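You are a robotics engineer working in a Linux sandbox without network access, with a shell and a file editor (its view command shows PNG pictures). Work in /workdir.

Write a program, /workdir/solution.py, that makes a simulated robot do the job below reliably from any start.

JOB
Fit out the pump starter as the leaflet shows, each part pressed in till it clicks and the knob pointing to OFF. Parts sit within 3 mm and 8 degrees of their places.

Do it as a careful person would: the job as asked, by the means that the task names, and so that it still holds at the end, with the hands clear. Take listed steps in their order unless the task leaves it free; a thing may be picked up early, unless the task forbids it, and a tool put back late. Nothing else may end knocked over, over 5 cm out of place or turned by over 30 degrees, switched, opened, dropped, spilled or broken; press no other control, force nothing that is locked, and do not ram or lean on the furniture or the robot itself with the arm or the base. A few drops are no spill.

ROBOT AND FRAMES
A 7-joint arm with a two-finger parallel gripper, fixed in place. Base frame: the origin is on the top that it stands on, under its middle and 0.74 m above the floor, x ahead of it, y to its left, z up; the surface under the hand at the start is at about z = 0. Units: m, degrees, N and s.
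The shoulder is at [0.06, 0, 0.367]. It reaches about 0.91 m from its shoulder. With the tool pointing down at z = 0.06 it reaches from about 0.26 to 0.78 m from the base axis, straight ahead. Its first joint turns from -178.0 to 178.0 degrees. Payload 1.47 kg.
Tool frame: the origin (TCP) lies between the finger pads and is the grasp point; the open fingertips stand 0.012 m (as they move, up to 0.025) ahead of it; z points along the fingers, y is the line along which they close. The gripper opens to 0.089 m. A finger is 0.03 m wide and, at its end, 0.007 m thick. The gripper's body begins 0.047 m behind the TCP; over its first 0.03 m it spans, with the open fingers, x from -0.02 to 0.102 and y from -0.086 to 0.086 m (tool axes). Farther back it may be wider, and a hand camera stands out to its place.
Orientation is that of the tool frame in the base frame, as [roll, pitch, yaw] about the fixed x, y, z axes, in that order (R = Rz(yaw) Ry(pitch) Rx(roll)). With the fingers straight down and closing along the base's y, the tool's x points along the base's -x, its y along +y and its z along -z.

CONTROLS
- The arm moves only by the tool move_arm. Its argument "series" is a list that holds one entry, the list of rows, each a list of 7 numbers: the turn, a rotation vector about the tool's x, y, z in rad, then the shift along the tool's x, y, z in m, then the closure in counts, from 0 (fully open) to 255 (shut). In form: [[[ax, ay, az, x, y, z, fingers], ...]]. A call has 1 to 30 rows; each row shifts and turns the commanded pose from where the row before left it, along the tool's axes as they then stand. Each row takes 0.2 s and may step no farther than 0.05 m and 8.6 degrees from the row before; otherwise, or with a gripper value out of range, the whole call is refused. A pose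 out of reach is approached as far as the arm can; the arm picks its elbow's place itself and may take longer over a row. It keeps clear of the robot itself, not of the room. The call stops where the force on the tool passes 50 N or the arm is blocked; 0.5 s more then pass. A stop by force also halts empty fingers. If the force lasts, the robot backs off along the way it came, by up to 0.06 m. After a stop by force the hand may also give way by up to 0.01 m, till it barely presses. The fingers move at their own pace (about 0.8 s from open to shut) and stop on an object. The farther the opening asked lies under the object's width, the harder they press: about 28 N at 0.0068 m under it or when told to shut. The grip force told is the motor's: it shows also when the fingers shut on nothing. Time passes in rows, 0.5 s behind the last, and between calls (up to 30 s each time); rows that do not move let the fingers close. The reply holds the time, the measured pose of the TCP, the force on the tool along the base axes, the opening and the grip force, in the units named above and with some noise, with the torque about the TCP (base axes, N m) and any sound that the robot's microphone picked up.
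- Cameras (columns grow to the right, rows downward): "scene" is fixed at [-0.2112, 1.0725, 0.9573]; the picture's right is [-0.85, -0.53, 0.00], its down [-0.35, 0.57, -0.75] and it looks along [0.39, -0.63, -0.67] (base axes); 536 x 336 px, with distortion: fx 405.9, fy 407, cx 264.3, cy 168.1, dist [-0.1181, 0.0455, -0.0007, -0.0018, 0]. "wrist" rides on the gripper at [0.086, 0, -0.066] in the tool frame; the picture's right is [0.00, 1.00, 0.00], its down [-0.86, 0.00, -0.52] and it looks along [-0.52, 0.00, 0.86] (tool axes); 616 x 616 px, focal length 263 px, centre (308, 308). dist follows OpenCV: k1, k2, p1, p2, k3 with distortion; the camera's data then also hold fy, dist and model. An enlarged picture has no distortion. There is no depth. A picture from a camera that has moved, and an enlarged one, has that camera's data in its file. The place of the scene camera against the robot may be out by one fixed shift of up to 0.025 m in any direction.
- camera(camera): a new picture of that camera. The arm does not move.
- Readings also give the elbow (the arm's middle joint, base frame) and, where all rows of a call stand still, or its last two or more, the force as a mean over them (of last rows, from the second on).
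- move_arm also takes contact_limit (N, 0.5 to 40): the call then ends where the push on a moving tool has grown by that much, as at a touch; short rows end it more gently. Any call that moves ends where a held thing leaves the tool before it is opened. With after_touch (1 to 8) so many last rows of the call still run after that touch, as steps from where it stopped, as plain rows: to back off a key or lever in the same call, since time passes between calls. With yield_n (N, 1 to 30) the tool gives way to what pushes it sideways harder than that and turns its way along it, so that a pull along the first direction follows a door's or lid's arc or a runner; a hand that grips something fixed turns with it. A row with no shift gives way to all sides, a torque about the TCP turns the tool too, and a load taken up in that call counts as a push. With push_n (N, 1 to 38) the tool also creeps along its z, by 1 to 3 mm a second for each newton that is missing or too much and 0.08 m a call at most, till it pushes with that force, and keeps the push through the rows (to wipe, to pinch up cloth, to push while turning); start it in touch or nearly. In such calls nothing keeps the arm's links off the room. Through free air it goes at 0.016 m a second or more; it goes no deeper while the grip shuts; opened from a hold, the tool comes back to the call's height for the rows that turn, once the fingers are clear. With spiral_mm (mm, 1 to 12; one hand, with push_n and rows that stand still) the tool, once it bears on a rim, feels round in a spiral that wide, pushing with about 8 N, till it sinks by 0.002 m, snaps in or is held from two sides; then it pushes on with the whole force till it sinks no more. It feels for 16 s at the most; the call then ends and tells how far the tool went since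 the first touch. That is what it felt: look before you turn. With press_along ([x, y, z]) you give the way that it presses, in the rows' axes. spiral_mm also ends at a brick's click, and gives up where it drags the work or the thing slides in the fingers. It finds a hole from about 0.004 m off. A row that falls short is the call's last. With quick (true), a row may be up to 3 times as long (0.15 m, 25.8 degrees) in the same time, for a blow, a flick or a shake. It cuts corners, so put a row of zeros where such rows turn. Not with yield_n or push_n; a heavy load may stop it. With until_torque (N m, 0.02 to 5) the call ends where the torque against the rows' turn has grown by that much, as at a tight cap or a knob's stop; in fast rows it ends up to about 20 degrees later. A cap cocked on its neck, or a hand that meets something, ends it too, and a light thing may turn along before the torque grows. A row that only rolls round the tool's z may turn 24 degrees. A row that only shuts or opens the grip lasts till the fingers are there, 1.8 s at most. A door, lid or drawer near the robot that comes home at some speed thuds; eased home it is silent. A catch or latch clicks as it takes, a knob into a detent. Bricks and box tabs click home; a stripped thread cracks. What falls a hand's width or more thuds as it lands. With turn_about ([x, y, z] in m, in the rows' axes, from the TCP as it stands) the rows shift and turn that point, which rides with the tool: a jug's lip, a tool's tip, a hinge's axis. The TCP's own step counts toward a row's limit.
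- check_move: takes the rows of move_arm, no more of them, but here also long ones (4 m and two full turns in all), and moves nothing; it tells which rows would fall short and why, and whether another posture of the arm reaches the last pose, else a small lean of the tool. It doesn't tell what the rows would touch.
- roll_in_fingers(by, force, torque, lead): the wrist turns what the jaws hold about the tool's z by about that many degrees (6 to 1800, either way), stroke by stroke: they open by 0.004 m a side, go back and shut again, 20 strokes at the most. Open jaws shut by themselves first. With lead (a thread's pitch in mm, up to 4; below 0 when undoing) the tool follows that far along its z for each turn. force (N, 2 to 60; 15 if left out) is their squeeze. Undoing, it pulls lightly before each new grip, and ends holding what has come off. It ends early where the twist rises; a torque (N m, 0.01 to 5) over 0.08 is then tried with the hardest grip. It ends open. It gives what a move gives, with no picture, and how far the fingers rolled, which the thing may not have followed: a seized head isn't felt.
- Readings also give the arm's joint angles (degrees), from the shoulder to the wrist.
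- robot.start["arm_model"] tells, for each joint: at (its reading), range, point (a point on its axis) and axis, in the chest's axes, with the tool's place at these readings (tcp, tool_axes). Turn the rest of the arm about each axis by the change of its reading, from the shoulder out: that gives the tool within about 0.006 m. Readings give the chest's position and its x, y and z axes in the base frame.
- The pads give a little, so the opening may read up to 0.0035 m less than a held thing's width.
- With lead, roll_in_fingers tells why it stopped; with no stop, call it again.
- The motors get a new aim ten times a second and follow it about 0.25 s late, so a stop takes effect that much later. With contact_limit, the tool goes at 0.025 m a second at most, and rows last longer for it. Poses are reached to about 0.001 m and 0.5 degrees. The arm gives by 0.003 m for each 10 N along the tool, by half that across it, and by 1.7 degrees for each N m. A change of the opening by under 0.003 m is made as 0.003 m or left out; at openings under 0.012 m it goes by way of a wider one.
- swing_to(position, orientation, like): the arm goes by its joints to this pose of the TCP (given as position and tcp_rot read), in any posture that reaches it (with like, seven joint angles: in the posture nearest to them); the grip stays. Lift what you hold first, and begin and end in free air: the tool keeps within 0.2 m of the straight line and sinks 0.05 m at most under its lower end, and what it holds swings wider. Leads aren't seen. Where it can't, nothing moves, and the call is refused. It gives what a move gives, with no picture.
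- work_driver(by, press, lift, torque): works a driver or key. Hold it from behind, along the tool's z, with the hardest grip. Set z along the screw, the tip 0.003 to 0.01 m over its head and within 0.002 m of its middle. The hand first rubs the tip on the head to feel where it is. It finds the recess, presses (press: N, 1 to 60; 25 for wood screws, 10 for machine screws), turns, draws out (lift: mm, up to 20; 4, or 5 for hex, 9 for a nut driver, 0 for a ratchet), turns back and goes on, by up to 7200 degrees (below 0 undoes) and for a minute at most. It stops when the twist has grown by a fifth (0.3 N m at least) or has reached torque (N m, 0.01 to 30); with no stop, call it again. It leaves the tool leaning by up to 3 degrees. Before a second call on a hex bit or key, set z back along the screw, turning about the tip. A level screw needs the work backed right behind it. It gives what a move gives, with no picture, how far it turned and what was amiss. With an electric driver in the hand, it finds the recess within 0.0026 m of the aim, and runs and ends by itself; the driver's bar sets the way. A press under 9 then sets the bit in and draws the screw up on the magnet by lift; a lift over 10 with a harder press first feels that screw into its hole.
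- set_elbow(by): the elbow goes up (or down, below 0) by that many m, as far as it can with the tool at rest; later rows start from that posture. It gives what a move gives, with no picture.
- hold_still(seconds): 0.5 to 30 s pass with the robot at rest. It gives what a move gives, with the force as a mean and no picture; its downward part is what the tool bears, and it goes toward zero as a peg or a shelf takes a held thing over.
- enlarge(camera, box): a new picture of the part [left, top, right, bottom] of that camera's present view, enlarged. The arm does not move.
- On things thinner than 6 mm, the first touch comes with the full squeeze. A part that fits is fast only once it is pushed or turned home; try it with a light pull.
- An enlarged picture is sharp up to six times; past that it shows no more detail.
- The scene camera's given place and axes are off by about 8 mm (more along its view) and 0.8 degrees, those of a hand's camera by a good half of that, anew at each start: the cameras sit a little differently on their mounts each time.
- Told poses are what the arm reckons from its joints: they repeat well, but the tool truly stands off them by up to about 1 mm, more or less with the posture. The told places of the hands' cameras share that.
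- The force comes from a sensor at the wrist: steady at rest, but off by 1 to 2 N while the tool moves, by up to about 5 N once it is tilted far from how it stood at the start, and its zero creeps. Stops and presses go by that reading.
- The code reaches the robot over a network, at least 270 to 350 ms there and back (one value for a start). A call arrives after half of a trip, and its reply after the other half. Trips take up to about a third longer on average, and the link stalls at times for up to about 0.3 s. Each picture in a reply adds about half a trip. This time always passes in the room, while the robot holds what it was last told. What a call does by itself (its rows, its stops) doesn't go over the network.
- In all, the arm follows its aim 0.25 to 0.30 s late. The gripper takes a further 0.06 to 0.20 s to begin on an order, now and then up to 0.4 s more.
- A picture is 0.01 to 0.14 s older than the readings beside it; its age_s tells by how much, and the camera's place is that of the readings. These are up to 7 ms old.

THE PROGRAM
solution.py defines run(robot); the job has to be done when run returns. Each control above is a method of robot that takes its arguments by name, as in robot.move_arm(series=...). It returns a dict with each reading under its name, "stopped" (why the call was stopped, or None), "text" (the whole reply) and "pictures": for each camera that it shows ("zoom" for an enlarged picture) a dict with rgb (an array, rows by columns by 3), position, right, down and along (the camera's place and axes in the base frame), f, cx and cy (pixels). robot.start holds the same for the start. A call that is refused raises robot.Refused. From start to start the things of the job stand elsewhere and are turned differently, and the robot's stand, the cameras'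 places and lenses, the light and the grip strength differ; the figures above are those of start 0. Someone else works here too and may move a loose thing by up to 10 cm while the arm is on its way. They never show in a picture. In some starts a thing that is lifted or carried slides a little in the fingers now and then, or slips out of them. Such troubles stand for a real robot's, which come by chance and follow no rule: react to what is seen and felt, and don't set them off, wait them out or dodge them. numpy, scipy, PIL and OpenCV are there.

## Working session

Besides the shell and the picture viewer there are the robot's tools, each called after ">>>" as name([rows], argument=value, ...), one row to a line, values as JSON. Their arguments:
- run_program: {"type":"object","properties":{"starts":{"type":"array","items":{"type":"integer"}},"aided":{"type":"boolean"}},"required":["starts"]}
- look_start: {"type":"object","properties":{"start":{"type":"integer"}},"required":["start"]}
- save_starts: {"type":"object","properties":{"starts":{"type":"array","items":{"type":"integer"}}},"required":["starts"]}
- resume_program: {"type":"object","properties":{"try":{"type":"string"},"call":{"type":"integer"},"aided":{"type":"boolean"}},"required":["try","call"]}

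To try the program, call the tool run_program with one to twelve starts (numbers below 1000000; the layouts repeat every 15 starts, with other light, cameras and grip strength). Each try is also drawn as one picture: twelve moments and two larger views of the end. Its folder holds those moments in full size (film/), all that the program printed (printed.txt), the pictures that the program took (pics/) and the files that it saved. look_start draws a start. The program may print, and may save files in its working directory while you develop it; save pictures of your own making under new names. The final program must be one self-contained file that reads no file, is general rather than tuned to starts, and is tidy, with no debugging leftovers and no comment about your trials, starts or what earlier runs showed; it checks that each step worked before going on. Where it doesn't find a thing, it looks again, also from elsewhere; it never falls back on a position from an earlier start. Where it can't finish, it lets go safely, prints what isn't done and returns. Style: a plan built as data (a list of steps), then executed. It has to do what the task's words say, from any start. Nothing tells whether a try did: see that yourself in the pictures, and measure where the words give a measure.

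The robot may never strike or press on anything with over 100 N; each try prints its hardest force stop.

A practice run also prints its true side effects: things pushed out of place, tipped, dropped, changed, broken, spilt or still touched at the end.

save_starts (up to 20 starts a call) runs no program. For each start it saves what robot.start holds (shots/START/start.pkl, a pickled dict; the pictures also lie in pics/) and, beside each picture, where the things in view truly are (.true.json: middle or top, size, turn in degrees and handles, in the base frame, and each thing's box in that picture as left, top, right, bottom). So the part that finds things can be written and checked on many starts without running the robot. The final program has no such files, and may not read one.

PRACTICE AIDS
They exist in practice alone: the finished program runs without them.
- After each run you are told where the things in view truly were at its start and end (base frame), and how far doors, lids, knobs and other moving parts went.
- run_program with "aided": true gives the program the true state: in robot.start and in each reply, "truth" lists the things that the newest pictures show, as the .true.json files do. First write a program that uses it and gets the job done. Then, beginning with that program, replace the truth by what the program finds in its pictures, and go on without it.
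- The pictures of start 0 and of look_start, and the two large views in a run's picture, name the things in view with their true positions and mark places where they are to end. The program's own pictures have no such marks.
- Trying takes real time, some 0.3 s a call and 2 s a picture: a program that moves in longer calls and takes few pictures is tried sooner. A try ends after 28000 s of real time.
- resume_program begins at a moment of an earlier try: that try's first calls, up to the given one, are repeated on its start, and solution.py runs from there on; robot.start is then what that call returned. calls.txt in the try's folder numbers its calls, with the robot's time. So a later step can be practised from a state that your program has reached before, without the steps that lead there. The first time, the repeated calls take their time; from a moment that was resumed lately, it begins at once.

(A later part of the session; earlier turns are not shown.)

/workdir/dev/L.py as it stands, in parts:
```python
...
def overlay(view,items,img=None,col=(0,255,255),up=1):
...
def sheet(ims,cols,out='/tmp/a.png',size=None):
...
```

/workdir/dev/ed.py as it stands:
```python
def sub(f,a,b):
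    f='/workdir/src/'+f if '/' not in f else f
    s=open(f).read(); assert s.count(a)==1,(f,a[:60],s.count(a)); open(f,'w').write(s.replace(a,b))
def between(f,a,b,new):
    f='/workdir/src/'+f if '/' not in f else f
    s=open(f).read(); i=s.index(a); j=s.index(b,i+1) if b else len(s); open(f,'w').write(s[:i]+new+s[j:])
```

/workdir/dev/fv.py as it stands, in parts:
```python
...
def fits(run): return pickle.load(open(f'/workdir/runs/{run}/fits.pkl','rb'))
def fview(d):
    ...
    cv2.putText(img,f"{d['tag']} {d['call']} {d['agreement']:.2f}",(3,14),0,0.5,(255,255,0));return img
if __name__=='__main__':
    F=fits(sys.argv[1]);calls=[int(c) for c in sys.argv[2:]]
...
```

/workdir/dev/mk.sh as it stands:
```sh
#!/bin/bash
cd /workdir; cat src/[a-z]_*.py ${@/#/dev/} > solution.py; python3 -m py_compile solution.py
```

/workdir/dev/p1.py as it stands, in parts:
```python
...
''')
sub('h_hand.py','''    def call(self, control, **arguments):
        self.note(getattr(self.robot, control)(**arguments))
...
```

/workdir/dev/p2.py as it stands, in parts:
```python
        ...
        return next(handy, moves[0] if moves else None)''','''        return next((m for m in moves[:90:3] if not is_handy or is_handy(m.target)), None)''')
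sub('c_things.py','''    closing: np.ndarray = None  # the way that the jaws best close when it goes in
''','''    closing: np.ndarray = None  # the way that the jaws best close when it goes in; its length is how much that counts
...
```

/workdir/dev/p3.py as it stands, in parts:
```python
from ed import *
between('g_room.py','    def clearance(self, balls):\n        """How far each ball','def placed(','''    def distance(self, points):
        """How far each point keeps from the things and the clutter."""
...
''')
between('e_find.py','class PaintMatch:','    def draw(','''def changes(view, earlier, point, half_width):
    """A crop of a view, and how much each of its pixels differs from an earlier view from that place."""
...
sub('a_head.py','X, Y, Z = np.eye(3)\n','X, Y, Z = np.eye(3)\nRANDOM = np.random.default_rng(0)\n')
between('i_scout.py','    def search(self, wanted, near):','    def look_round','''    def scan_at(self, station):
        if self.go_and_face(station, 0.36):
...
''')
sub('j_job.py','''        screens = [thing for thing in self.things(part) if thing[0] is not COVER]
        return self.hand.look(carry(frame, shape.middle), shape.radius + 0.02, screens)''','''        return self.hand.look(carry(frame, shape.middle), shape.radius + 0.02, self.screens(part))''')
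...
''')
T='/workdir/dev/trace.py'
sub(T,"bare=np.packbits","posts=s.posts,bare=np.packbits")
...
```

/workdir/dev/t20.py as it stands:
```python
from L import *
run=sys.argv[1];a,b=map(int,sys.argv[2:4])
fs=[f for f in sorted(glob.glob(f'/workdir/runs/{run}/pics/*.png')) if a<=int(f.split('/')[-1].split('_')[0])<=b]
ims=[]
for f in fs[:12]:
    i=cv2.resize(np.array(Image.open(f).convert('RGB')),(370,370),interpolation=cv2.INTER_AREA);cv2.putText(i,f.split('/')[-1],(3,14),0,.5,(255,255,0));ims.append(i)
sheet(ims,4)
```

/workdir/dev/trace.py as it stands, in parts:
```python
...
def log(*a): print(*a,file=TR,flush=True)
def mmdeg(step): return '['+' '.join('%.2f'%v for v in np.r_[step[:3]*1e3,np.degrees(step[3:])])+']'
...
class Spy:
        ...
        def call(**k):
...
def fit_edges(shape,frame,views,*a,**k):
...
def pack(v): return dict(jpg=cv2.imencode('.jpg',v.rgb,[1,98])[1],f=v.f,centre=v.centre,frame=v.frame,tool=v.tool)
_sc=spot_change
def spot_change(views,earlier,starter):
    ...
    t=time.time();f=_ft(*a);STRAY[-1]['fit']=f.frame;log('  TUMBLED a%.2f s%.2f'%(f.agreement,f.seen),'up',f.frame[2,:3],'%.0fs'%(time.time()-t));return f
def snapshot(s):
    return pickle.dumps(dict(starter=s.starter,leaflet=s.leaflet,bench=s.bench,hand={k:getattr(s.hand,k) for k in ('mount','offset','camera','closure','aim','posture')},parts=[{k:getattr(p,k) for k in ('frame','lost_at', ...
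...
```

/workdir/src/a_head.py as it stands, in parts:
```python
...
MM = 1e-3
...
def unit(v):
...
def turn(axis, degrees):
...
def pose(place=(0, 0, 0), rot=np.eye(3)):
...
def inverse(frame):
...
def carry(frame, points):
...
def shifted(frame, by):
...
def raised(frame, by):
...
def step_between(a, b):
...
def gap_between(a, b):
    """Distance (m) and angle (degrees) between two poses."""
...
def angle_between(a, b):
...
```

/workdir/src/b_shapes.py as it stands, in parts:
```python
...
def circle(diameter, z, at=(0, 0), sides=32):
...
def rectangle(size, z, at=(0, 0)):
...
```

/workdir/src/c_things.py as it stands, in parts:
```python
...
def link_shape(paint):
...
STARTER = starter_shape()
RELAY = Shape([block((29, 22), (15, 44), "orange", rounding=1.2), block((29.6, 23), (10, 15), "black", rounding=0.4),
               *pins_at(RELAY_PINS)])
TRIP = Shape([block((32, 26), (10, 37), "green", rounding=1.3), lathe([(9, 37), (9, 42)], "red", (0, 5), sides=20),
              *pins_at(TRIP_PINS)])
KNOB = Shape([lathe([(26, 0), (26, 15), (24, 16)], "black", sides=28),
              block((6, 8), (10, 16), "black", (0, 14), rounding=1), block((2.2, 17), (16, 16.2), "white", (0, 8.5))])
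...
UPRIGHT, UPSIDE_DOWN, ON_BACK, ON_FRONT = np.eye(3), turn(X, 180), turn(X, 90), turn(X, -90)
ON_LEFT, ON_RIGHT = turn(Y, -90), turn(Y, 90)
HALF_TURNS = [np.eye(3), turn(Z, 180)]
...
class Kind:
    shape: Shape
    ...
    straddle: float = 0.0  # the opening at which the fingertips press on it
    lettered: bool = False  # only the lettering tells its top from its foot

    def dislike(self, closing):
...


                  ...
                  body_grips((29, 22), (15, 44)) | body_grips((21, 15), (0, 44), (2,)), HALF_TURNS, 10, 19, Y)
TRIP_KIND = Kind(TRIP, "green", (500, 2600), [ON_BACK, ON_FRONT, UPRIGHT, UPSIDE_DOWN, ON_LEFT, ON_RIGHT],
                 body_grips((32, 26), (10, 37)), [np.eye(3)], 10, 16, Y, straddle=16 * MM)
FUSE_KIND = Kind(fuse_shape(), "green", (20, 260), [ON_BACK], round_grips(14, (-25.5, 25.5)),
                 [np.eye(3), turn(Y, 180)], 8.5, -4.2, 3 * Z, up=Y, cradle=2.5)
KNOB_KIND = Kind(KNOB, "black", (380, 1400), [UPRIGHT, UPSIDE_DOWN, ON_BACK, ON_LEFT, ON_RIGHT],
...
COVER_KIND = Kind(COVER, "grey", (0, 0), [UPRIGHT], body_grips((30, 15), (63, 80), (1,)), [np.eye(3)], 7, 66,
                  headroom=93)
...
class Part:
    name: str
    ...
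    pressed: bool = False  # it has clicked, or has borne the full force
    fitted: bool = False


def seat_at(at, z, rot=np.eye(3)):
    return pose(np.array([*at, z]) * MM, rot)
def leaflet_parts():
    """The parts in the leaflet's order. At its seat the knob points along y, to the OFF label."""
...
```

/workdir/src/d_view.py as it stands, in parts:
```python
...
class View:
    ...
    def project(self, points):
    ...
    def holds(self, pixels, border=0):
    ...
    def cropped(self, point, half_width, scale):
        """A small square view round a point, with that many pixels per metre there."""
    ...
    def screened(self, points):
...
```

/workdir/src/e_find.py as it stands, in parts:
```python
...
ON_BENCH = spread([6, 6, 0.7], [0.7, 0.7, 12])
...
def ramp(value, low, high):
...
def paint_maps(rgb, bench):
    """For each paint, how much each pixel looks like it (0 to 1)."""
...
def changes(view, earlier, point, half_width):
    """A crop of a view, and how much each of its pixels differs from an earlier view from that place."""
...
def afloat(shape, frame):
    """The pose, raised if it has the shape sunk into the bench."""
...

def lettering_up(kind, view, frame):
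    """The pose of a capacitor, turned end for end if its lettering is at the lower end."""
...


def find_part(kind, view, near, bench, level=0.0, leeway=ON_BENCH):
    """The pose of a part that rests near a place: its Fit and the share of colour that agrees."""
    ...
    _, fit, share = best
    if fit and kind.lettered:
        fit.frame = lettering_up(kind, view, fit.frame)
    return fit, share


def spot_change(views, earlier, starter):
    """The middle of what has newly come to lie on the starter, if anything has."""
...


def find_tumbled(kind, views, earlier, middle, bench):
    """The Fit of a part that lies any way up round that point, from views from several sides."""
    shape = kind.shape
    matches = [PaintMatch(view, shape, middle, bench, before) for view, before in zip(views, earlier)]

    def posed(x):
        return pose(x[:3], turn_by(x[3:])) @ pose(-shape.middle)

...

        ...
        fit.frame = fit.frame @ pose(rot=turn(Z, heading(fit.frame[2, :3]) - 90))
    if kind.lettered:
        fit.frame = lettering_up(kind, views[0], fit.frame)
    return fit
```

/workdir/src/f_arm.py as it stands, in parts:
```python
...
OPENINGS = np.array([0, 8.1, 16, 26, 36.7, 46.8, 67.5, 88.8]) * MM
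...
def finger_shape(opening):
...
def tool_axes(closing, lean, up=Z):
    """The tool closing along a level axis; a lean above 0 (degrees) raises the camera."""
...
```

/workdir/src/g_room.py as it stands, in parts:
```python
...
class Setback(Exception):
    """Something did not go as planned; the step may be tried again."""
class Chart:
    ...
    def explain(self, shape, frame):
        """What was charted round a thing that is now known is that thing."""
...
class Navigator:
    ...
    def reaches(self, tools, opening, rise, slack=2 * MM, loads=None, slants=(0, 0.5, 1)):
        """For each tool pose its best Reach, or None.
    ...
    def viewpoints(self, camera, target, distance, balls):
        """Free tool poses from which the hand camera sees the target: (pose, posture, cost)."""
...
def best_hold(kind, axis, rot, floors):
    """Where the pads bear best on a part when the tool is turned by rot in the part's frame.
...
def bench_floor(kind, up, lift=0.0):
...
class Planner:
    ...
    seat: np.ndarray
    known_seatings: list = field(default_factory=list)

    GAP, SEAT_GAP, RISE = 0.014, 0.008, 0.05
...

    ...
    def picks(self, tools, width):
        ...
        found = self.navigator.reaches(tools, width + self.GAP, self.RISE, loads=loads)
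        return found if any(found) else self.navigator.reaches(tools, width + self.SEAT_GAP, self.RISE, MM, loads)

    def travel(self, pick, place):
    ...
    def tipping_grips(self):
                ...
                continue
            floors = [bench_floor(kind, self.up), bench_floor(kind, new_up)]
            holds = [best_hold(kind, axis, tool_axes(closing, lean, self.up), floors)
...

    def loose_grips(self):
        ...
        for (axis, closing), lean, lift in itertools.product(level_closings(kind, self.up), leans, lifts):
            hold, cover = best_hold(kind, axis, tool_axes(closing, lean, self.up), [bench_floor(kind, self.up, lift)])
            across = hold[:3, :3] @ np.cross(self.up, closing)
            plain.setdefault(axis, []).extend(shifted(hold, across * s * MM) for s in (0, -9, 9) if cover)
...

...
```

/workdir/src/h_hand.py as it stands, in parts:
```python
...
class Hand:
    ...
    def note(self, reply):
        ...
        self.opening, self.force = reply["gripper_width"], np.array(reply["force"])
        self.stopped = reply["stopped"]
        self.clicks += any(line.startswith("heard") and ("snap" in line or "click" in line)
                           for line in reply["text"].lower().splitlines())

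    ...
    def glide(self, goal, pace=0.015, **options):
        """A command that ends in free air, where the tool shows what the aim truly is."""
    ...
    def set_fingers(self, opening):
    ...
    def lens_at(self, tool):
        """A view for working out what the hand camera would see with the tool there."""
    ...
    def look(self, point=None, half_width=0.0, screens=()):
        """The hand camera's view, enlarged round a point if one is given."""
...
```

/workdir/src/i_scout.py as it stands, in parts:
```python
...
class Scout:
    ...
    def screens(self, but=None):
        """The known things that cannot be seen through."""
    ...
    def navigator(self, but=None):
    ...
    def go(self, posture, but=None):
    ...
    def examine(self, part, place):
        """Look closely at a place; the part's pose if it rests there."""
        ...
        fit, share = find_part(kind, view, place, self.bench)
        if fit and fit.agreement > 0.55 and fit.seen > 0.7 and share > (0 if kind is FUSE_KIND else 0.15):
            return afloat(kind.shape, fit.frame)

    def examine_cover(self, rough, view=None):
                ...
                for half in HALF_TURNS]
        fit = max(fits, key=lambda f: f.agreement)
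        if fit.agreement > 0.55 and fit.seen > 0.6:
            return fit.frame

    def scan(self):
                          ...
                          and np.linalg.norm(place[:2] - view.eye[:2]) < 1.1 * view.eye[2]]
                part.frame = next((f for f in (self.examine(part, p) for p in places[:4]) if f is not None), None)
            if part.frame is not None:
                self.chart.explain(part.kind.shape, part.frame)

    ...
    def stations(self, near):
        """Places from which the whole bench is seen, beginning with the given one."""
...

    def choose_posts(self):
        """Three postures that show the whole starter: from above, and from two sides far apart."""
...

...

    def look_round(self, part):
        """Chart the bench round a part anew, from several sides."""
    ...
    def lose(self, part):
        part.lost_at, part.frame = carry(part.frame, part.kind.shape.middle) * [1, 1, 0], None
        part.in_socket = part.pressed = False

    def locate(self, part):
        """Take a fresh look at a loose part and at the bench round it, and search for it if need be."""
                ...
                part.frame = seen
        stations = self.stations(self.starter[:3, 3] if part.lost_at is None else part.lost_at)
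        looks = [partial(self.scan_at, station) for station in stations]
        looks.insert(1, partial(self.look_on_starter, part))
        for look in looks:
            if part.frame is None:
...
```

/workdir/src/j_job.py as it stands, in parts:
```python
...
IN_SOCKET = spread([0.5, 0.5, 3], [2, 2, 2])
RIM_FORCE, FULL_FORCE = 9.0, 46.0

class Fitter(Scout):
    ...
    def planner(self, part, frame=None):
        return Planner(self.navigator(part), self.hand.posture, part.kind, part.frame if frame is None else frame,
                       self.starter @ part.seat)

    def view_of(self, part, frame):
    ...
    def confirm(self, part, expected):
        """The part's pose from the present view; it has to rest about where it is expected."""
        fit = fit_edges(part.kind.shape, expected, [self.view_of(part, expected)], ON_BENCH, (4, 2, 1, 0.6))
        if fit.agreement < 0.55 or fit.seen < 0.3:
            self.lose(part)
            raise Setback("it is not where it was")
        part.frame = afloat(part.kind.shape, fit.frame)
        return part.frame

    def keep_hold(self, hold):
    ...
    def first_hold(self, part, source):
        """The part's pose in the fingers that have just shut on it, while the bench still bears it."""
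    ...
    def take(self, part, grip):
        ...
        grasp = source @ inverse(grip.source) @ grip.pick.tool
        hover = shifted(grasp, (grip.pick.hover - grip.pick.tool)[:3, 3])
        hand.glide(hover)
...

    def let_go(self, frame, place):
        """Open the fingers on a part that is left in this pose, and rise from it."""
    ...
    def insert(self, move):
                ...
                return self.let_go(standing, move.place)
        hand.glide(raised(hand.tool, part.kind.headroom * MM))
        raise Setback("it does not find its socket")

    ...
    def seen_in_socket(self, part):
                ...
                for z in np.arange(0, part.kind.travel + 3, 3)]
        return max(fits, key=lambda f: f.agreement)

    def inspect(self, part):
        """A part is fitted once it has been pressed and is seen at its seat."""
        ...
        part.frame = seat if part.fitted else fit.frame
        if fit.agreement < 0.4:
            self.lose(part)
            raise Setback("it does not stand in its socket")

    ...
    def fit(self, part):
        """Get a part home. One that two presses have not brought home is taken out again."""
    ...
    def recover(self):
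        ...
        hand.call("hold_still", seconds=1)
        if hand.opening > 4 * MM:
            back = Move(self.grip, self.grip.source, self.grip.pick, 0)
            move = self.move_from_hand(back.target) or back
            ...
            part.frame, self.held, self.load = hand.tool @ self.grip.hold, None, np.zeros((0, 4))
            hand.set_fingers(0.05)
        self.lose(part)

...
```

>>> resume_program(try="018_start11", call=531, aided=true)

```text
start 11: the program ran to its end; ended at 873 s after 33 calls; force stops 0; side effects: none; picture: runs/020_start11/film.png
truly, at the start (base frame, m): black start capacitor middle [0.698, -0.341, 0.018], turned 27.0 degrees; silver run capacitor middle [0.798, -0.196, 0.014], turned -100.0 degrees; orange plug-in relay middle [0.717, -0.232, 0.011], turned 18.0 degrees; green overload trip middle [0.822, -0.32, 0.013], turned 120.0 degrees; cartridge fuse middle [0.531, -0.098, 0.007], turned -104.0 degrees; cartridge fuse middle [0.792, -0.389, 0.007], turned 87.0 degrees; red link plug middle [0.473, -0.165, 0.007], turned -93.0 degrees; yellow link plug middle [0.578, -0.177, 0.007], turned -71.0 degrees; blue link plug middle [0.632, -0.119, 0.007], turned 115.0 degrees; clear starter cover middle [0.206, -0.322, 0.04], turned -155.0 degrees; black pointer knob middle [0.252, -0.147, 0.008], turned -125.0 degrees
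truly, at the end (base frame, m): black start capacitor middle [0.554, -0.306, 0.04], turned -20.0 degrees; silver run capacitor middle [0.498, -0.306, 0.037], turned 129.0 degrees; orange plug-in relay middle [0.445, -0.306, 0.034], turned 180.0 degrees; green overload trip middle [0.597, 0.013, 0.021], turned 5.0 degrees; cartridge fuse middle [0.792, -0.389, 0.007], turned 87.0 degrees; red link plug middle [0.473, -0.165, 0.007], turned -93.0 degrees; yellow link plug middle [0.578, -0.177, 0.007], turned -71.0 degrees; blue link plug middle [0.632, -0.119, 0.007], turned 115.0 degrees; clear starter cover middle [0.206, -0.322, 0.04], turned -155.0 degrees; black pointer knob middle [0.252, -0.147, 0.008], turned -125.0 degrees
[ 0.68 -0.02  0.08] [{'centre': [0.676, -0.033, 0.021], 'yaw': 0.0}]
[ 0.68 -0.02  0.08] [{'centre': [0.676, -0.033, 0.021], 'yaw': 0.0}]
[ 0.68 -0.02  0.23] [{'centre': [0.676, -0.033, 0.021], 'yaw': 0.0}]
[ 0.66 -0.04  0.2 ] [{'centre': [0.676, -0.033, 0.021], 'yaw': 0.0}]
[ 0.66 -0.03  0.2 ] [{'centre': [0.676, -0.033, 0.021], 'yaw': 0.0}]
[ 0.68 -0.03  0.24] [{'centre': [0.676, -0.033, 0.021], 'yaw': 0.0}]
[ 0.68 -0.03  0.2 ] [{'centre': [0.676, -0.033, 0.021], 'yaw': 0.0}]
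[ 0.68 -0.03  0.16] [{'centre': [0.676, -0.033, 0.021], 'yaw': 0.0}]
[ 0.68 -0.03  0.13] [{'centre': [0.676, -0.033, 0.021], 'yaw': 0.0}]
[ 0.68 -0.03  0.11] [{'centre': [0.596, 0.013, 0.021], 'yaw': 5.0}]
[ 0.68 -0.03  0.09] [{'centre': [0.597, 0.013, 0.021], 'yaw': 5.0}]
```

```bash
cd /workdir/dev; export OMP_NUM_THREADS=1; cat > t21.py <<'E'
from fv import *
def strays(run): return pickle.load(open(f'/workdir/runs/{run}/stray.pkl','rb'))
def unpack(d):
    v=fview(d);v.tool=d['tool'];v.screens=[(finger_shape(.0888),v.tool)];return v
if __name__=='__main__':
    d=strays(sys.argv[1])[int(sys.argv[2])];st=pickle.loads(d['state']);ims=[];ms=[];bs=[]
    for a,b in zip(d['views'],d['earlier']):
        a,b=unpack(a),unpack(b);crop,ch=changes(a,b,st['starter'][:3,3]+.03*Z,.2);ims.append(crop.rgb);bs.append(b.cropped(st['starter'][:3,3]+.03*Z,.2,1e3).rgb);ms.append(np.uint8(np.dstack([ch]*3)*255))
        print(mmdeg(step_between(a.frame,b.frame)) if 0 else gap_between(a.frame,b.frame))
    sheet(bs+ims+ms,3)
E
python3 t21.py 018_start9 0
```

```text
(np.float64(0.0006117786448583472), 0.3770621413758394)
(np.float64(0.0006090471177244901), 0.3611215978091531)
(np.float64(0.0008375952732383691), 0.10645009103604187)
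```

View /tmp/a.png

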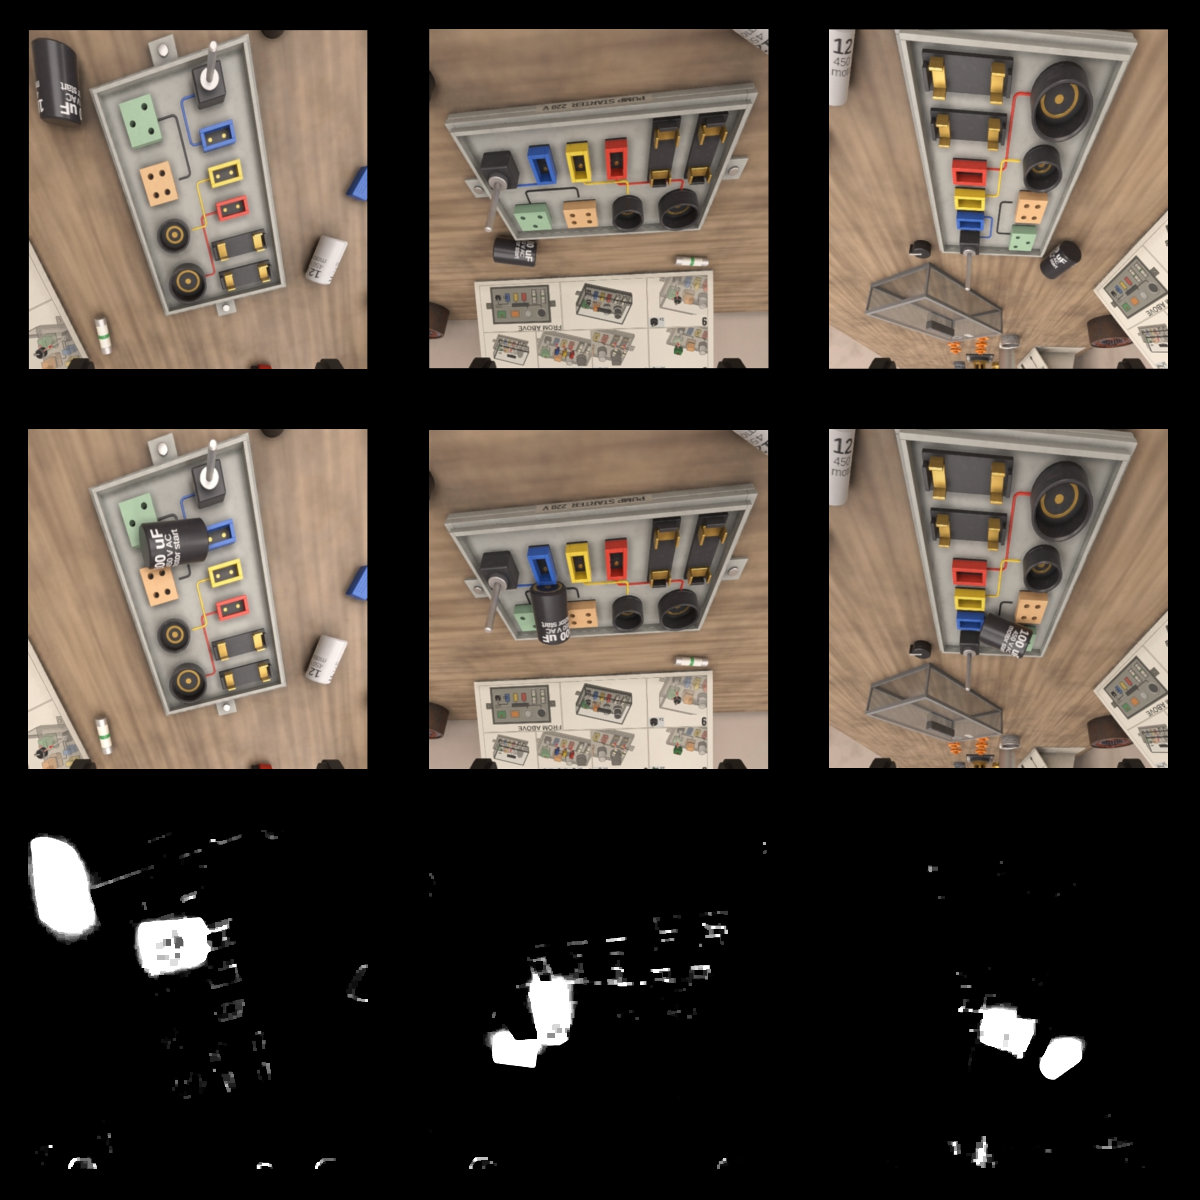

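```bash
cd /workdir/dev; export OMP_NUM_THREADS=1; python3 - <<'E'
from ed import *
between('e_find.py','def lettering_up(','def find_part(','''def strokes_on(view, frame, rows, normals):
    """How much of a patch of a thing's skin shows, and how much of that is crossed by strokes."""
    world = carry(frame, rows)
    pixels = view.project(world)
    tones = cv2.remap(view.tones, pixels.astype(np.float32), None, cv2.INTER_LINEAR)
    sight = carry(inverse(frame), view.eye) - rows
    shown = ramp((sight * normals).sum(2) / np.linalg.norm(sight, axis=2), 0.3, 1) * view.holds(pixels)
    shown = (shown * ~view.screened(world.reshape(-1, 3)).reshape(shown.shape))[:, 1:-1]
    strokes = ramp(np.linalg.norm(tones[:, 2:] - tones[:, :-2], axis=2), 0.06, 0.2)
    return np.array([shown.mean(), (shown * strokes).mean()])


def head_up(kind, views, frame):
    """How sure the views make it that a capacitor's pose is not end for end (below 0: it is).

    Its upper half is lettered, its top is plain, and its foot has a ring of contact.
    """
    radius, height = kind.shape.high[0], kind.shape.high[2]
    out = circle(2, 0, sides=120)[:, None]
    side = radius * out + np.multiply.outer(np.arange(0.08 * height, 0.47 * height, 0.4 * MM), Z)
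    end = out * np.arange(0.4 * radius, 0.84 * radius, 0.4 * MM)[:, None]
    sure = 0
    for view in views:
        for sign, guess in ((1, frame), (-1, end_for_end(kind, frame))):
            sure += sign * (strokes_on(view, guess, end, -Z) @ [-0.1, 1] - 4 * strokes_on(view, guess, side, out)[1])
    return sure


def end_for_end(kind, frame):
    return frame @ pose([0, 0, kind.shape.high[2]], turn(Y, 180))


def righted(kind, views, frame, doubt=0.0):
    """The pose, turned end for end if the views speak against it by more than that."""
    return end_for_end(kind, frame) if kind.lettered and head_up(kind, views, frame) < -doubt else frame


''')
sub('e_find.py','''    if fit and kind.lettered:
        fit.frame = lettering_up(kind, view, fit.frame)
''','''    if fit:
        fit.frame = righted(kind, [view], fit.frame)
''')
sub('e_find.py','''    if kind.lettered:
        fit.frame = lettering_up(kind, views[0], fit.frame)
    return fit''','''    fit.frame = righted(kind, views, fit.frame)
    return fit''')
E
cat > t22.py <<'E'
from fv import *
import os
res={}
for run in sorted(os.listdir('/workdir/runs')):
    if not os.path.exists(f'/workdir/runs/{run}/fits.pkl'): continue
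    for d in fits(run):
        if d.get('part') in (0,1) and d['tag'] in('confirm','inspect') and d['agreement']>.6 and 'tool' in d:
            v=fview(d);v.screens=[(finger_shape(d['opening']),d['tool'])];k=leaflet_parts()[d['part']].kind
            if d['tag']=='inspect':
                seat=leaflet_parts()[d['part']].seat;v.screens.append((STARTER,d['expected']@inverse(seat)))
            s=head_up(k,[v],d['fit']);res.setdefault((d['part'],d['tag'],round(abs(d['fit'][2,2]))),[]).append((round(float(s),3),run,d['call']))
for k,r in res.items():
    r.sort();print(k,len(r),r[:5],'median',r[len(r)//2][0])
E
python3 t22.py
```

```text
(0, 'confirm', 0) 25 [(-0.228, '018_start13', 228), (0.076, '017_start11', 66), (0.076, '017_start13', 57), (0.076, '018_start11', 79), (0.077, '018_start13', 79)] median 0.089
(0, 'confirm', 1) 24 [(-0.222, '018_start13', 247), (-0.177, '018_start13', 207), (0.079, '016_start7', 86), (0.08, '016_start8', 77), (0.081, '017_start11', 87)] median 0.096
(0, 'inspect', 1) 17 [(-0.219, '018_start13', 319), (-0.197, '018_start13', 285), (-0.139, '018_start13', 282), (0.079, '016_start7', 113), (0.079, '017_start11', 116)] median 0.092
(1, 'confirm', 0) 25 [(0.09, '017_start33', 164), (0.091, '016_start9', 146), (0.091, '017_start32', 132), (0.094, '017_start34', 126), (0.096, '016_start7', 119)] median 0.115
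(1, 'confirm', 1) 26 [(0.084, '016_start7', 147), (0.084, '016_start7', 153), (0.084, '016_start7', 165), (0.085, '016_start7', 141), (0.085, '016_start7', 159)] median 0.099
(1, 'inspect', 1) 14 [(0.087, '016_start9', 194), (0.089, '017_start13', 168), (0.089, '017_start34', 174), (0.095, '017_start12', 243), (0.099, '017_start14', 201)] median 0.111
```

```bash
cd /workdir/dev; export OMP_NUM_THREADS=1; python3 - <<'E'
from ed import *
sub('c_things.py','[ON_BACK, ON_FRONT, UPRIGHT, UPSIDE_DOWN, ON_LEFT, ON_RIGHT],\n','[ON_BACK, ON_FRONT, UPRIGHT, ON_BUTTON, ON_LEFT, ON_RIGHT],\n')
sub('c_things.py','ON_LEFT, ON_RIGHT = turn(Y, -90), turn(Y, 90)','ON_LEFT, ON_RIGHT, ON_BUTTON = turn(Y, -90), turn(Y, 90), turn(X, 158)')
sub('c_things.py','''    fitted: bool = False
''','''    fitted: bool = False
    hints: list = field(default_factory=list)  # places where its colour has shown since it went missing
    failed_grips: list = field(default_factory=list)  # tool poses
''')
between('e_find.py','def spot_change(','def find_tumbled(','''def spot_changes(views, earlier, starter, bench):
    """The middles of what has newly come to lie on the starter, the plainest first."""
    marks = np.mgrid[-0.17:0.17:0.004, -0.125:0.125:0.004, 0.006:0.12:0.004]
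    points, votes = carry(starter, np.moveaxis(marks, 0, -1).reshape(len(marks[0]), -1, 3)), []
    for view, before in zip(views, earlier):
        crop, changed = changes(view, before, starter[:3, 3] + 0.03 * Z, 0.2)
        changed = cv2.GaussianBlur(changed * (1 - paint_maps(crop.rgb, bench)["bench"]), (0, 0), 6)
        votes.append(cv2.remap(changed, crop.project(points).astype(np.float32), None, cv2.INTER_LINEAR))
    score, middles = (np.mean(votes, 0) + np.min(votes, 0)) / 2, []
    while score.max() > 0.25 and len(middles) < 3:
        near = np.linalg.norm(points - points[np.unravel_index(score.argmax(), score.shape)], axis=2) < 0.045
        middles.append(points[near & (score > 0.7 * score.max())].mean(0))
        score[near] = 0
    return middles


''')
sub('e_find.py','''    """The Fit of a part that lies any way up round that point, from views from several sides."""''','''    """A part that lies any way up round that point, from several views: its Fit and share of colour."""''')
sub('e_find.py','''    fit.frame = righted(kind, views, fit.frame)
    return fit''','''    fit.frame = righted(kind, views, fit.frame)
    return fit, np.mean([match.score(fit.frame)[1] for match in matches])''')
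sub('e_find.py','for view, before in zip(views, earlier)]\n\n    def posed','for view, before in itertools.zip_longest(views, earlier)]\n\n    def posed')

sub('h_hand.py','''        self.stopped = reply["stopped"]
''','''        self.stopped = reply["stopped"]
        self.touched = "force" in (self.stopped or "")
''')

sub('g_room.py','''    known_seatings: list = field(default_factory=list)
''','''    failed_grips: list
    known_seatings: list = field(default_factory=list)
''')
sub('g_room.py','''        return found if any(found) else self.navigator.reaches(tools, width + self.SEAT_GAP, self.RISE, MM, loads)
''','''        if not any(found):
            found = self.navigator.reaches(tools, width + self.SEAT_GAP, self.RISE, MM, loads)
        return [None if reach is None or self.has_failed(reach.tool) else reach for reach in found]

    def has_failed(self, tool):
        return any(np.less(gap_between(tool, failed), (0.012, 20)).all() for failed in self.failed_grips)
''')
sub('g_room.py','floors = [bench_floor(kind, self.up), bench_floor(kind, new_up)]','floors = [bench_floor(kind, self.frame[2, :3]), bench_floor(kind, new_up)]')
sub('g_room.py','''            hold, cover = best_hold(kind, axis, tool_axes(closing, lean, self.up), [bench_floor(kind, self.up, lift)])
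''','''            floor = bench_floor(kind, self.frame[2, :3], lift)
            hold, cover = best_hold(kind, axis, tool_axes(closing, lean, self.up), [floor])
''')

sub('i_scout.py','''        if fit and fit.agreement > 0.55 and fit.seen > 0.7 and share > (0 if kind is FUSE_KIND else 0.15):
            return afloat(kind.shape, fit.frame)
''','''        if fit and fit.agreement > 0.55 and fit.seen > 0.7 and share > kind.least_share:
            return afloat(kind.shape, fit.frame)
''')
sub('c_things.py','''    lettered: bool = False  # only the lettering tells its top from its foot
''','''    lettered: bool = False  # only the marks on it tell its top from its foot
    least_share: float = 0.15  # how well its colours have to agree with a picture
''')
sub('c_things.py','up=Y, cradle=2.5)','up=Y, cradle=2.5, least_share=0)')
sub('i_scout.py','''                part.frame = next((f for f in (self.examine(part, p) for p in places[:4]) if f is not None), None)
''','''                part.frame = next((f for f in (self.examine(part, p) for p in places[:4]) if f is not None), None)
                part.hints += [p for p in places[:4] if all(np.linalg.norm(p - hint) > 0.03 for hint in part.hints)]
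''')
between('i_scout.py','    def choose_posts(','    def look_round(','''    def posts_round(self, middle, marks):
        """Three postures that show all the marks: from above, and from two sides far apart."""
        options = []
        for tool, posture, cost in self.viewpoints(middle, 0.28):
            lens = self.hand.lens_at(tool)
            pixels, sight = lens.project(marks), unit(lens.eye - middle)
            if lens.holds(pixels, 5).all() and sight[2] > 0.7:
                options.append((posture, cost + 4 * ramp(pixels[:, 1].max() / lens.size[1], 0.6, 1), sight))
        chosen = sorted(options, key=lambda o: o[1] + angle_between(o[2], Z) / 10)[:1]
        while 0 < len(chosen) < 3:
            chosen.append(min(options, key=lambda o: o[1] - min(angle_between(o[2], c[2]) for c in chosen) / 10))
        return [posture for posture, _, _ in chosen]

    def views_from(self, posts, middle, half_width):
        views = []
        self.hand.set_fingers(OPENINGS[-1])
        for posture in posts:
            self.go(posture)
            self.hand.call("hold_still", seconds=0.5)
            views.append(self.hand.look(middle, half_width, self.screens()))
        return views

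    def views_of_starter(self):
        middle, corners = self.starter[:3, 3] + 0.03 * Z, carry(self.starter, rectangle((0.26, 0.17), 0.03))
        self.posts = self.posts or self.posts_round(middle, corners)
        return self.views_from(self.posts, middle, 0.17)

    def accept_tumbled(self, part, views, earlier, middle):
        fit, share = find_tumbled(part.kind, views, earlier, middle, self.bench)
        if fit.agreement > 0.55 and share > part.kind.least_share:
            part.frame = afloat(part.kind.shape, fit.frame)
            self.chart.explain(part.kind.shape, part.frame)
        return part.frame is not None

    def look_on_starter(self, part):
        """A part that has fallen on the starter shows as a change against the last views of it."""
        views = self.views_of_starter()
        for middle in spot_changes(views, self.last_views, self.starter, self.bench):
            if self.accept_tumbled(part, views, self.last_views, middle):
                return

    def follow_hints(self, part, reach):
        """A part that leans on something is made out from several sides."""
        for away, place in sorted((np.linalg.norm(hint - part.lost_at), tuple(hint)) for hint in part.hints):
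            place = np.array(place)
            posts = self.posts_round(place, place[None]) if away < reach else []
            if posts and self.accept_tumbled(part, self.views_from(posts, place, 0.08), (), place):
                return

''')
sub('i_scout.py','''        part.in_socket = part.pressed = False
''','''        part.in_socket = part.pressed = False
        part.hints = []
''')
between('i_scout.py','''        stations = self.stations(self.starter[:3, 3] if part.lost_at is None''','''        for look in looks:''','''        part.lost_at = self.starter[:3, 3] if part.lost_at is None else part.lost_at
        near, *others = [partial(self.scan_at, station) for station in self.stations(part.lost_at)]
        looks = [near, partial(self.look_on_starter, part), partial(self.follow_hints, part, 0.15), *others,
                 partial(self.follow_hints, part, np.inf)]
''')

sub('j_job.py','''                       self.starter @ part.seat)
''','''                       self.starter @ part.seat, part.failed_grips)
''')
sub('j_job.py','''        fit = fit_edges(part.kind.shape, expected, [self.view_of(part, expected)], ON_BENCH, (4, 2, 1, 0.6))
''','''        view = self.view_of(part, expected)
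        fit = fit_edges(part.kind.shape, expected, [view], ON_BENCH, (4, 2, 1, 0.6))
''')
sub('j_job.py','''        part.frame = afloat(part.kind.shape, fit.frame)
        return part.frame
''','''        part.frame = righted(part.kind, [view], afloat(part.kind.shape, fit.frame), doubt=0.04)
        return part.frame
''')
between('j_job.py','''        hover = shifted(grasp, (grip.pick.hover''','    def let_go(','''        pick = replace(grip.pick, tool=grasp, hover=shifted(grasp, (grip.pick.hover - grip.pick.tool)[:3, 3]))
        hand.glide(pick.hover)
        if not hand.glide(grasp, 0.005, contact_limit=8) and gap_between(hand.tool, grasp)[0] > 2.5 * MM:
            self.back_off(part, pick, "the fingers met something")
        hand.set_fingers(0)
        skew = math.radians(gap_between(grasp @ grip.hold, source)[1])
        if not -4 * MM < hand.opening - grip.width < 2 * MM + 0.03 * math.sin(skew):
            self.back_off(part, pick, "the fingers did not close on it")
        self.held, self.grip = part, replace(grip, source=source, pick=pick)
        self.keep_hold(grip.hold)
        self.first_hold(part, source)
        if not hand.glide(pick.hover, 0.01, contact_limit=LIFT_FORCE) and hand.touched:
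            self.back_off(part, pick, "it is caught on something")
        part.frame = None
        if hand.stopped:
            raise Setback("it has slipped out of the fingers")

    def back_off(self, part, pick, why):
        """Give up a grip that has failed."""
        part.failed_grips.append(pick.tool)
        self.held, self.load = None, np.zeros((0, 4))
        self.hand.set_fingers(pick.opening)
        self.hand.glide(pick.hover, contact_limit=LIFT_FORCE)
        raise Setback(why)

''')
sub('j_job.py','RIM_FORCE, FULL_FORCE = 9.0, 46.0','RIM_FORCE, LIFT_FORCE, FULL_FORCE = 9.0, 20.0, 46.0')
sub('j_job.py','''        return max(fits, key=lambda f: f.agreement)

    def inspect''','''        fit = max(fits, key=lambda f: f.agreement)
        return replace(fit, frame=righted(part.kind, [view], fit.frame, doubt=0.08))

    def inspect''')
sub('j_job.py','''        if fit.agreement < 0.4:
            self.lose(part)
''','''        part.in_socket = angle < 45
        part.pressed &= part.in_socket
        if fit.agreement < 0.4:
            self.lose(part)
''')
sub('j_job.py','''        if hand.opening > 4 * MM:
            back =''','''        hand.glide(raised(hand.tool, 0.015), contact_limit=LIFT_FORCE)
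        if hand.opening > 4 * MM and not hand.touched:
            back =''')
sub('j_job.py','''            hand.set_fingers(0.05)
        self.lose(part)''','''            hand.set_fingers(self.grip.pick.opening)
            hand.glide(raised(hand.tool, 0.03), contact_limit=LIFT_FORCE)
        self.lose(part)''')
sub('j_job.py','''        hand.glide(raised(hand.tool, part.kind.headroom * MM))
''','''        hand.glide(raised(hand.tool, part.kind.headroom * MM), contact_limit=LIFT_FORCE)
''')
between('/workdir/dev/trace.py','_sc=spot_change','def snapshot','''_sc=spot_changes
def spot_changes(views,earlier,starter,bench):
    m=_sc(views,earlier,starter,bench);s=Spy.job
    STRAY.append(dict(call=Spy.calls,part=Spy.part,views=[pack(v) for v in views],earlier=[pack(v) for v in earlier],middle=m,state=snapshot(s),fit=None));log('  CHANGE #%d'%Spy.calls,*[carry(inverse(starter),p)*1e3 for p in m]);return m
_ft=find_tumbled
def find_tumbled(kind,views,earlier,middle,bench):
    t=time.time();f,sh=_ft(kind,views,earlier,middle,bench)
    if not earlier: STRAY.append(dict(call=Spy.calls,part=Spy.part,views=[pack(v) for v in views],earlier=[],middle=[middle],state=snapshot(Spy.job)))
    STRAY[-1]['fit']=f.frame;log('  TUMBLED #%d a%.2f s%.2f share%.2f'%(Spy.calls,f.agreement,f.seen,sh),'up',f.frame[2,:3],'at',middle,'%.0fs'%(time.time()-t));return f,sh
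''')
E
cat > t23.py <<'E'
from t21 import *
for run in sys.argv[1:]:
    seen=set()
    for d in strays(run):
        st=pickle.loads(d['state']);P=leaflet_parts()[d['part']]
        key=(d['part'],None if d['middle'] is None else tuple(np.round(np.ravel(d['middle'])/.03)))
        if key in seen or not d['earlier']: continue
        seen.add(key)
        V=[unpack(v) for v in d['views']];E=[unpack(v) for v in d['earlier']]
        for v in V: v.screens+=[(STARTER,st['starter'])]+[(p.kind.shape,q['frame']) for p,q in zip(leaflet_parts(),st['parts']) if q['frame'] is not None and p.kind is not COVER_KIND]
        out=[]
        for m in spot_changes(V,E,st['starter'],st['bench']):
            f,sh=find_tumbled(P.kind,V,E,m,st['bench']);out.append('%s a%.2f sh%.2f'%(np.round(carry(inverse(st['starter']),m)*1e3),f.agreement,sh))
        print(run,d['call'],P.name,out)
E
python3 t23.py 018_start9 018_start11 018_start13
python3 - <<'E'
from L import *
for name,shape,com in (('trip',TRIP,(0,0,23)),('relay',RELAY,(0,0,26)),('link',link_shape('red'),(0,0,15.5)),('knob',KNOB,(0,.5,8))):
    h=ConvexHull(shape.corners);com=np.array(com)*MM;out=[]
    for eq in np.unique(h.equations.round(4),axis=0):
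        n=eq[:3];pts=shape.corners[np.abs(shape.corners@n+eq[3])<1e-4];a=unit(np.cross(n,[.3,.5,.8]));b=np.cross(n,a)
        try: hh=ConvexHull(np.c_[pts@a,pts@b])
        except Exception: continue
        m=-(hh.equations@[com@a,com@b,1]).max()
        if m>-.7*MM and hh.volume>30e-6: out.append((tuple(np.round(-n,2).tolist()),round(m*1e3,1)))
    print(name,out[:14])
E
```

```text
018_start9 138 start capacitor ['[53. 10. 29.] a0.74 sh0.83', '[68. 36. 17.] a0.72 sh0.85', '[52. 34. 52.] a0.72 sh0.87']
018_start11 126 start capacitor ['[-93.  32.  38.] a0.81 sh0.89', '[-94.  37.  82.] a0.81 sh0.88', '[-108.   55.    6.] a0.39 sh0.79']
018_start11 553 overload trip []
018_start11 597 overload trip []
018_start13 116 start capacitor []
018_start13 157 start capacitor ['[-31. -13.  31.] a0.72 sh0.85', '[-16.   0.  69.] a0.68 sh0.85', '[-43. -48.  12.] a0.58 sh0.82']
018_start13 400 run capacitor ['[-0. -8. 24.] a0.82 sh0.69', '[ 1. 24. 34.] a0.82 sh0.69', '[12. -5. 65.] a0.79 sh0.71']
018_start13 433 run capacitor []
018_start13 835 first fuse ['[-94.   7.  58.] a0.59 sh0.24']
018_start13 966 second fuse ['[  0. -30.  19.] a0.77 sh0.57']
trip [((1.0, -0.0, -0.0), np.float64(11.7)), ((0.5, -0.34, 0.8), np.float64(3.7)), ((0.44, 0.0, -0.9), np.float64(0.7)), ((-0.0, 1.0, -0.0), np.float64(11.7)), ((-0.0, 0.38, -0.92), np.float64(5.8)), ((0.0, 0.38, -0.93), np.float64(5.7)), ((0.0, 0.0, 1.0), np.float64(5.9)), ((-0.0, 0.0, -1.0), np.float64(-0.5)), ((-0.0, -1.0, 0.0), np.float64(11.7)), ((-0.44, -0.0, -0.9), np.float64(0.7)), ((-0.5, -0.34, 0.8), np.float64(3.7)), ((-1.0, -0.0, -0.0), np.float64(11.7))]
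relay [((1.0, 0.0, -0.01), np.float64(10.6)), ((-0.0, 1.0, -0.02), np.float64(11.6)), ((0.0, 0.0, 1.0), np.float64(7.4)), ((-0.0, -0.0, -1.0), np.float64(9.8)), ((-0.0, -1.0, -0.02), np.float64(11.6)), ((-1.0, 0.0, -0.01), np.float64(10.6))]
link [((1.0, -0.0, 0.0), np.float64(4.0)), ((0.38, -0.0, -0.92), np.float64(-0.4)), ((0.0, 1.0, -0.0), np.float64(4.0)), ((-0.0, 0.96, 0.27), np.float64(0.2)), ((-0.0, -0.0, 1.0), np.float64(4.4)), ((-0.0, 0.0, -1.0), np.float64(5.6)), ((0.0, -0.96, 0.27), np.float64(0.2)), ((-0.0, -1.0, -0.0), np.float64(4.0)), ((-0.38, 0.0, -0.92), np.float64(-0.4)), ((-1.0, 0.0, 0.0), np.float64(4.0))]
knob [((0.99, 0.11, -0.0), np.float64(1.0)), ((0.99, -0.11, -0.0), np.float64(1.0)), ((0.94, 0.33, -0.0), np.float64(1.0)), ((0.94, -0.33, -0.0), np.float64(1.0)), ((0.85, 0.53, 0.0), np.float64(1.0)), ((0.85, -0.53, 0.0), np.float64(1.0)), ((0.79, -0.61, 0.0), np.float64(0.2)), ((0.71, 0.71, -0.0), np.float64(1.1)), ((0.53, 0.85, 0.0), np.float64(1.2)), ((0.33, 0.94, 0.0), np.float64(1.3)), ((0.11, 0.99, -0.0), np.float64(1.4)), ((0.02, 0.0, -1.0), np.float64(1.2)), ((0.02, -0.0, -1.0), np.float64(1.2)), ((0.02, 0.01, -1.0), np.float64(1.2))]
```

```bash
cd /workdir/dev; export OMP_NUM_THREADS=1; grep -A9 "DROP #81" ../runs/018_start13/trace.txt | cut -c1-160; python3 - <<'E'
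from t21 import *
d=[d for d in strays('018_start13') if d['call']==835][0];st=pickle.loads(d['state']);P=leaflet_parts()[d['part']]
V=[unpack(v) for v in d['views']];E=[unpack(v) for v in d['earlier']]
for v in V: v.screens+=[(STARTER,st['starter'])]+[(p.kind.shape,q['frame']) for p,q in zip(leaflet_parts(),st['parts']) if q['frame'] is not None and p.kind is not COVER_KIND]
m=spot_changes(V,E,st['starter'],st['bench'])[0];f,sh=find_tumbled(P.kind,V,E,m,st['bench']);print(f.agreement,f.seen,sh)
sheet([overlay(v,[(P.kind.shape,f.frame)]) for v in V],3,size=500)
E
```

```text
  DROP #812
  SETBACK #812 fit the first fuse dropped for practice
  LOSE first fuse #814 [ 0.36 -0.34  0.09]
  CHANGE #835 [-88.48   6.59  61.31]
  TUMBLED a0.76 s0.91 up [0.   0.01 1.  ] 2s
 move #835 bench 12>12 w14 skew0 c2.3 from [ 0.37 -0.33] to [ 0.47 -0.37]
  confirm #839 a0.89 s0.55 [0.38 -0.47 0.06 0.11 0.52 0.01]
  first #843 a1.00 s0.15 a0 1.00 w13.9 [0.72 -0.09 0.28 0.13 0.01 0.03]
  hold #846 a0.89 s0.67 a0 0.89 w13.9 same
 move #851 bench -40>50 w14 skew0 c1.5 from [ 0.47 -0.37] to [ 0.53 -0.37]
0.5944700460829493 0.944954128440367 0.25599689657364694
```

View /tmp/a.png

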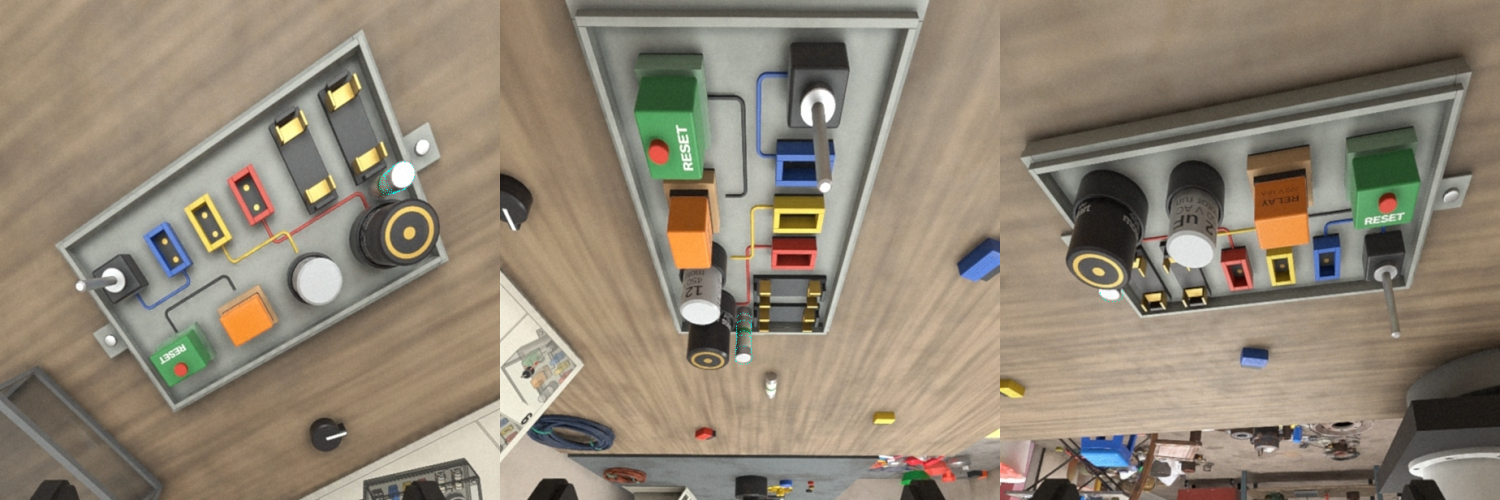

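```bash
cd /workdir/dev
./mk.sh trace.py e9.py; cat an.py | head -30
```

```text
import sys,re,glob
# anomalies in traces
for pat in sys.argv[1:]:
  for d in sorted(glob.glob(f'/workdir/runs/{pat}*')):
    try: L=open(d+'/trace.txt').read().split('\n')
    except FileNotFoundError: continue
    print('#####',d.split('/')[-1]);part=''
    for i,l in enumerate(L):
        if l.startswith('=='): part=l[3:].split(' call')[0][:9];continue
        show=any(k in l for k in ('SETBACK','CRASH','Error','LOSE','MAKE ROOM','CHANGE','TUMBLED','DROP','MISSING','REFUSED','END','-> none')) or (l.startswith('   #') and 'POSTURE' not in l)
        m=re.match(r'  (hold|first|confirm|inspect|starter) #\d+ a([\d.]+)',l)
        if m and (float(m[2])<(0.62 if m[1]=='starter' else 0.72) or (m[1]=='hold' and 'same' not in l)): show=True
        if l.startswith(' move') and (float(re.search(r' c([\d.]+)',l)[1])>4.5): show=True
        if show:
            l=l.replace('the held thing left the tool; the commanded pose is now the measured one','LEFT TOOL').strip()
            if '-> none' in l: w=l.split(' -> ');l=' '.join(w[0].split()[-4:])+' -> none'
            print('  ',part,'|',l[:170])
```

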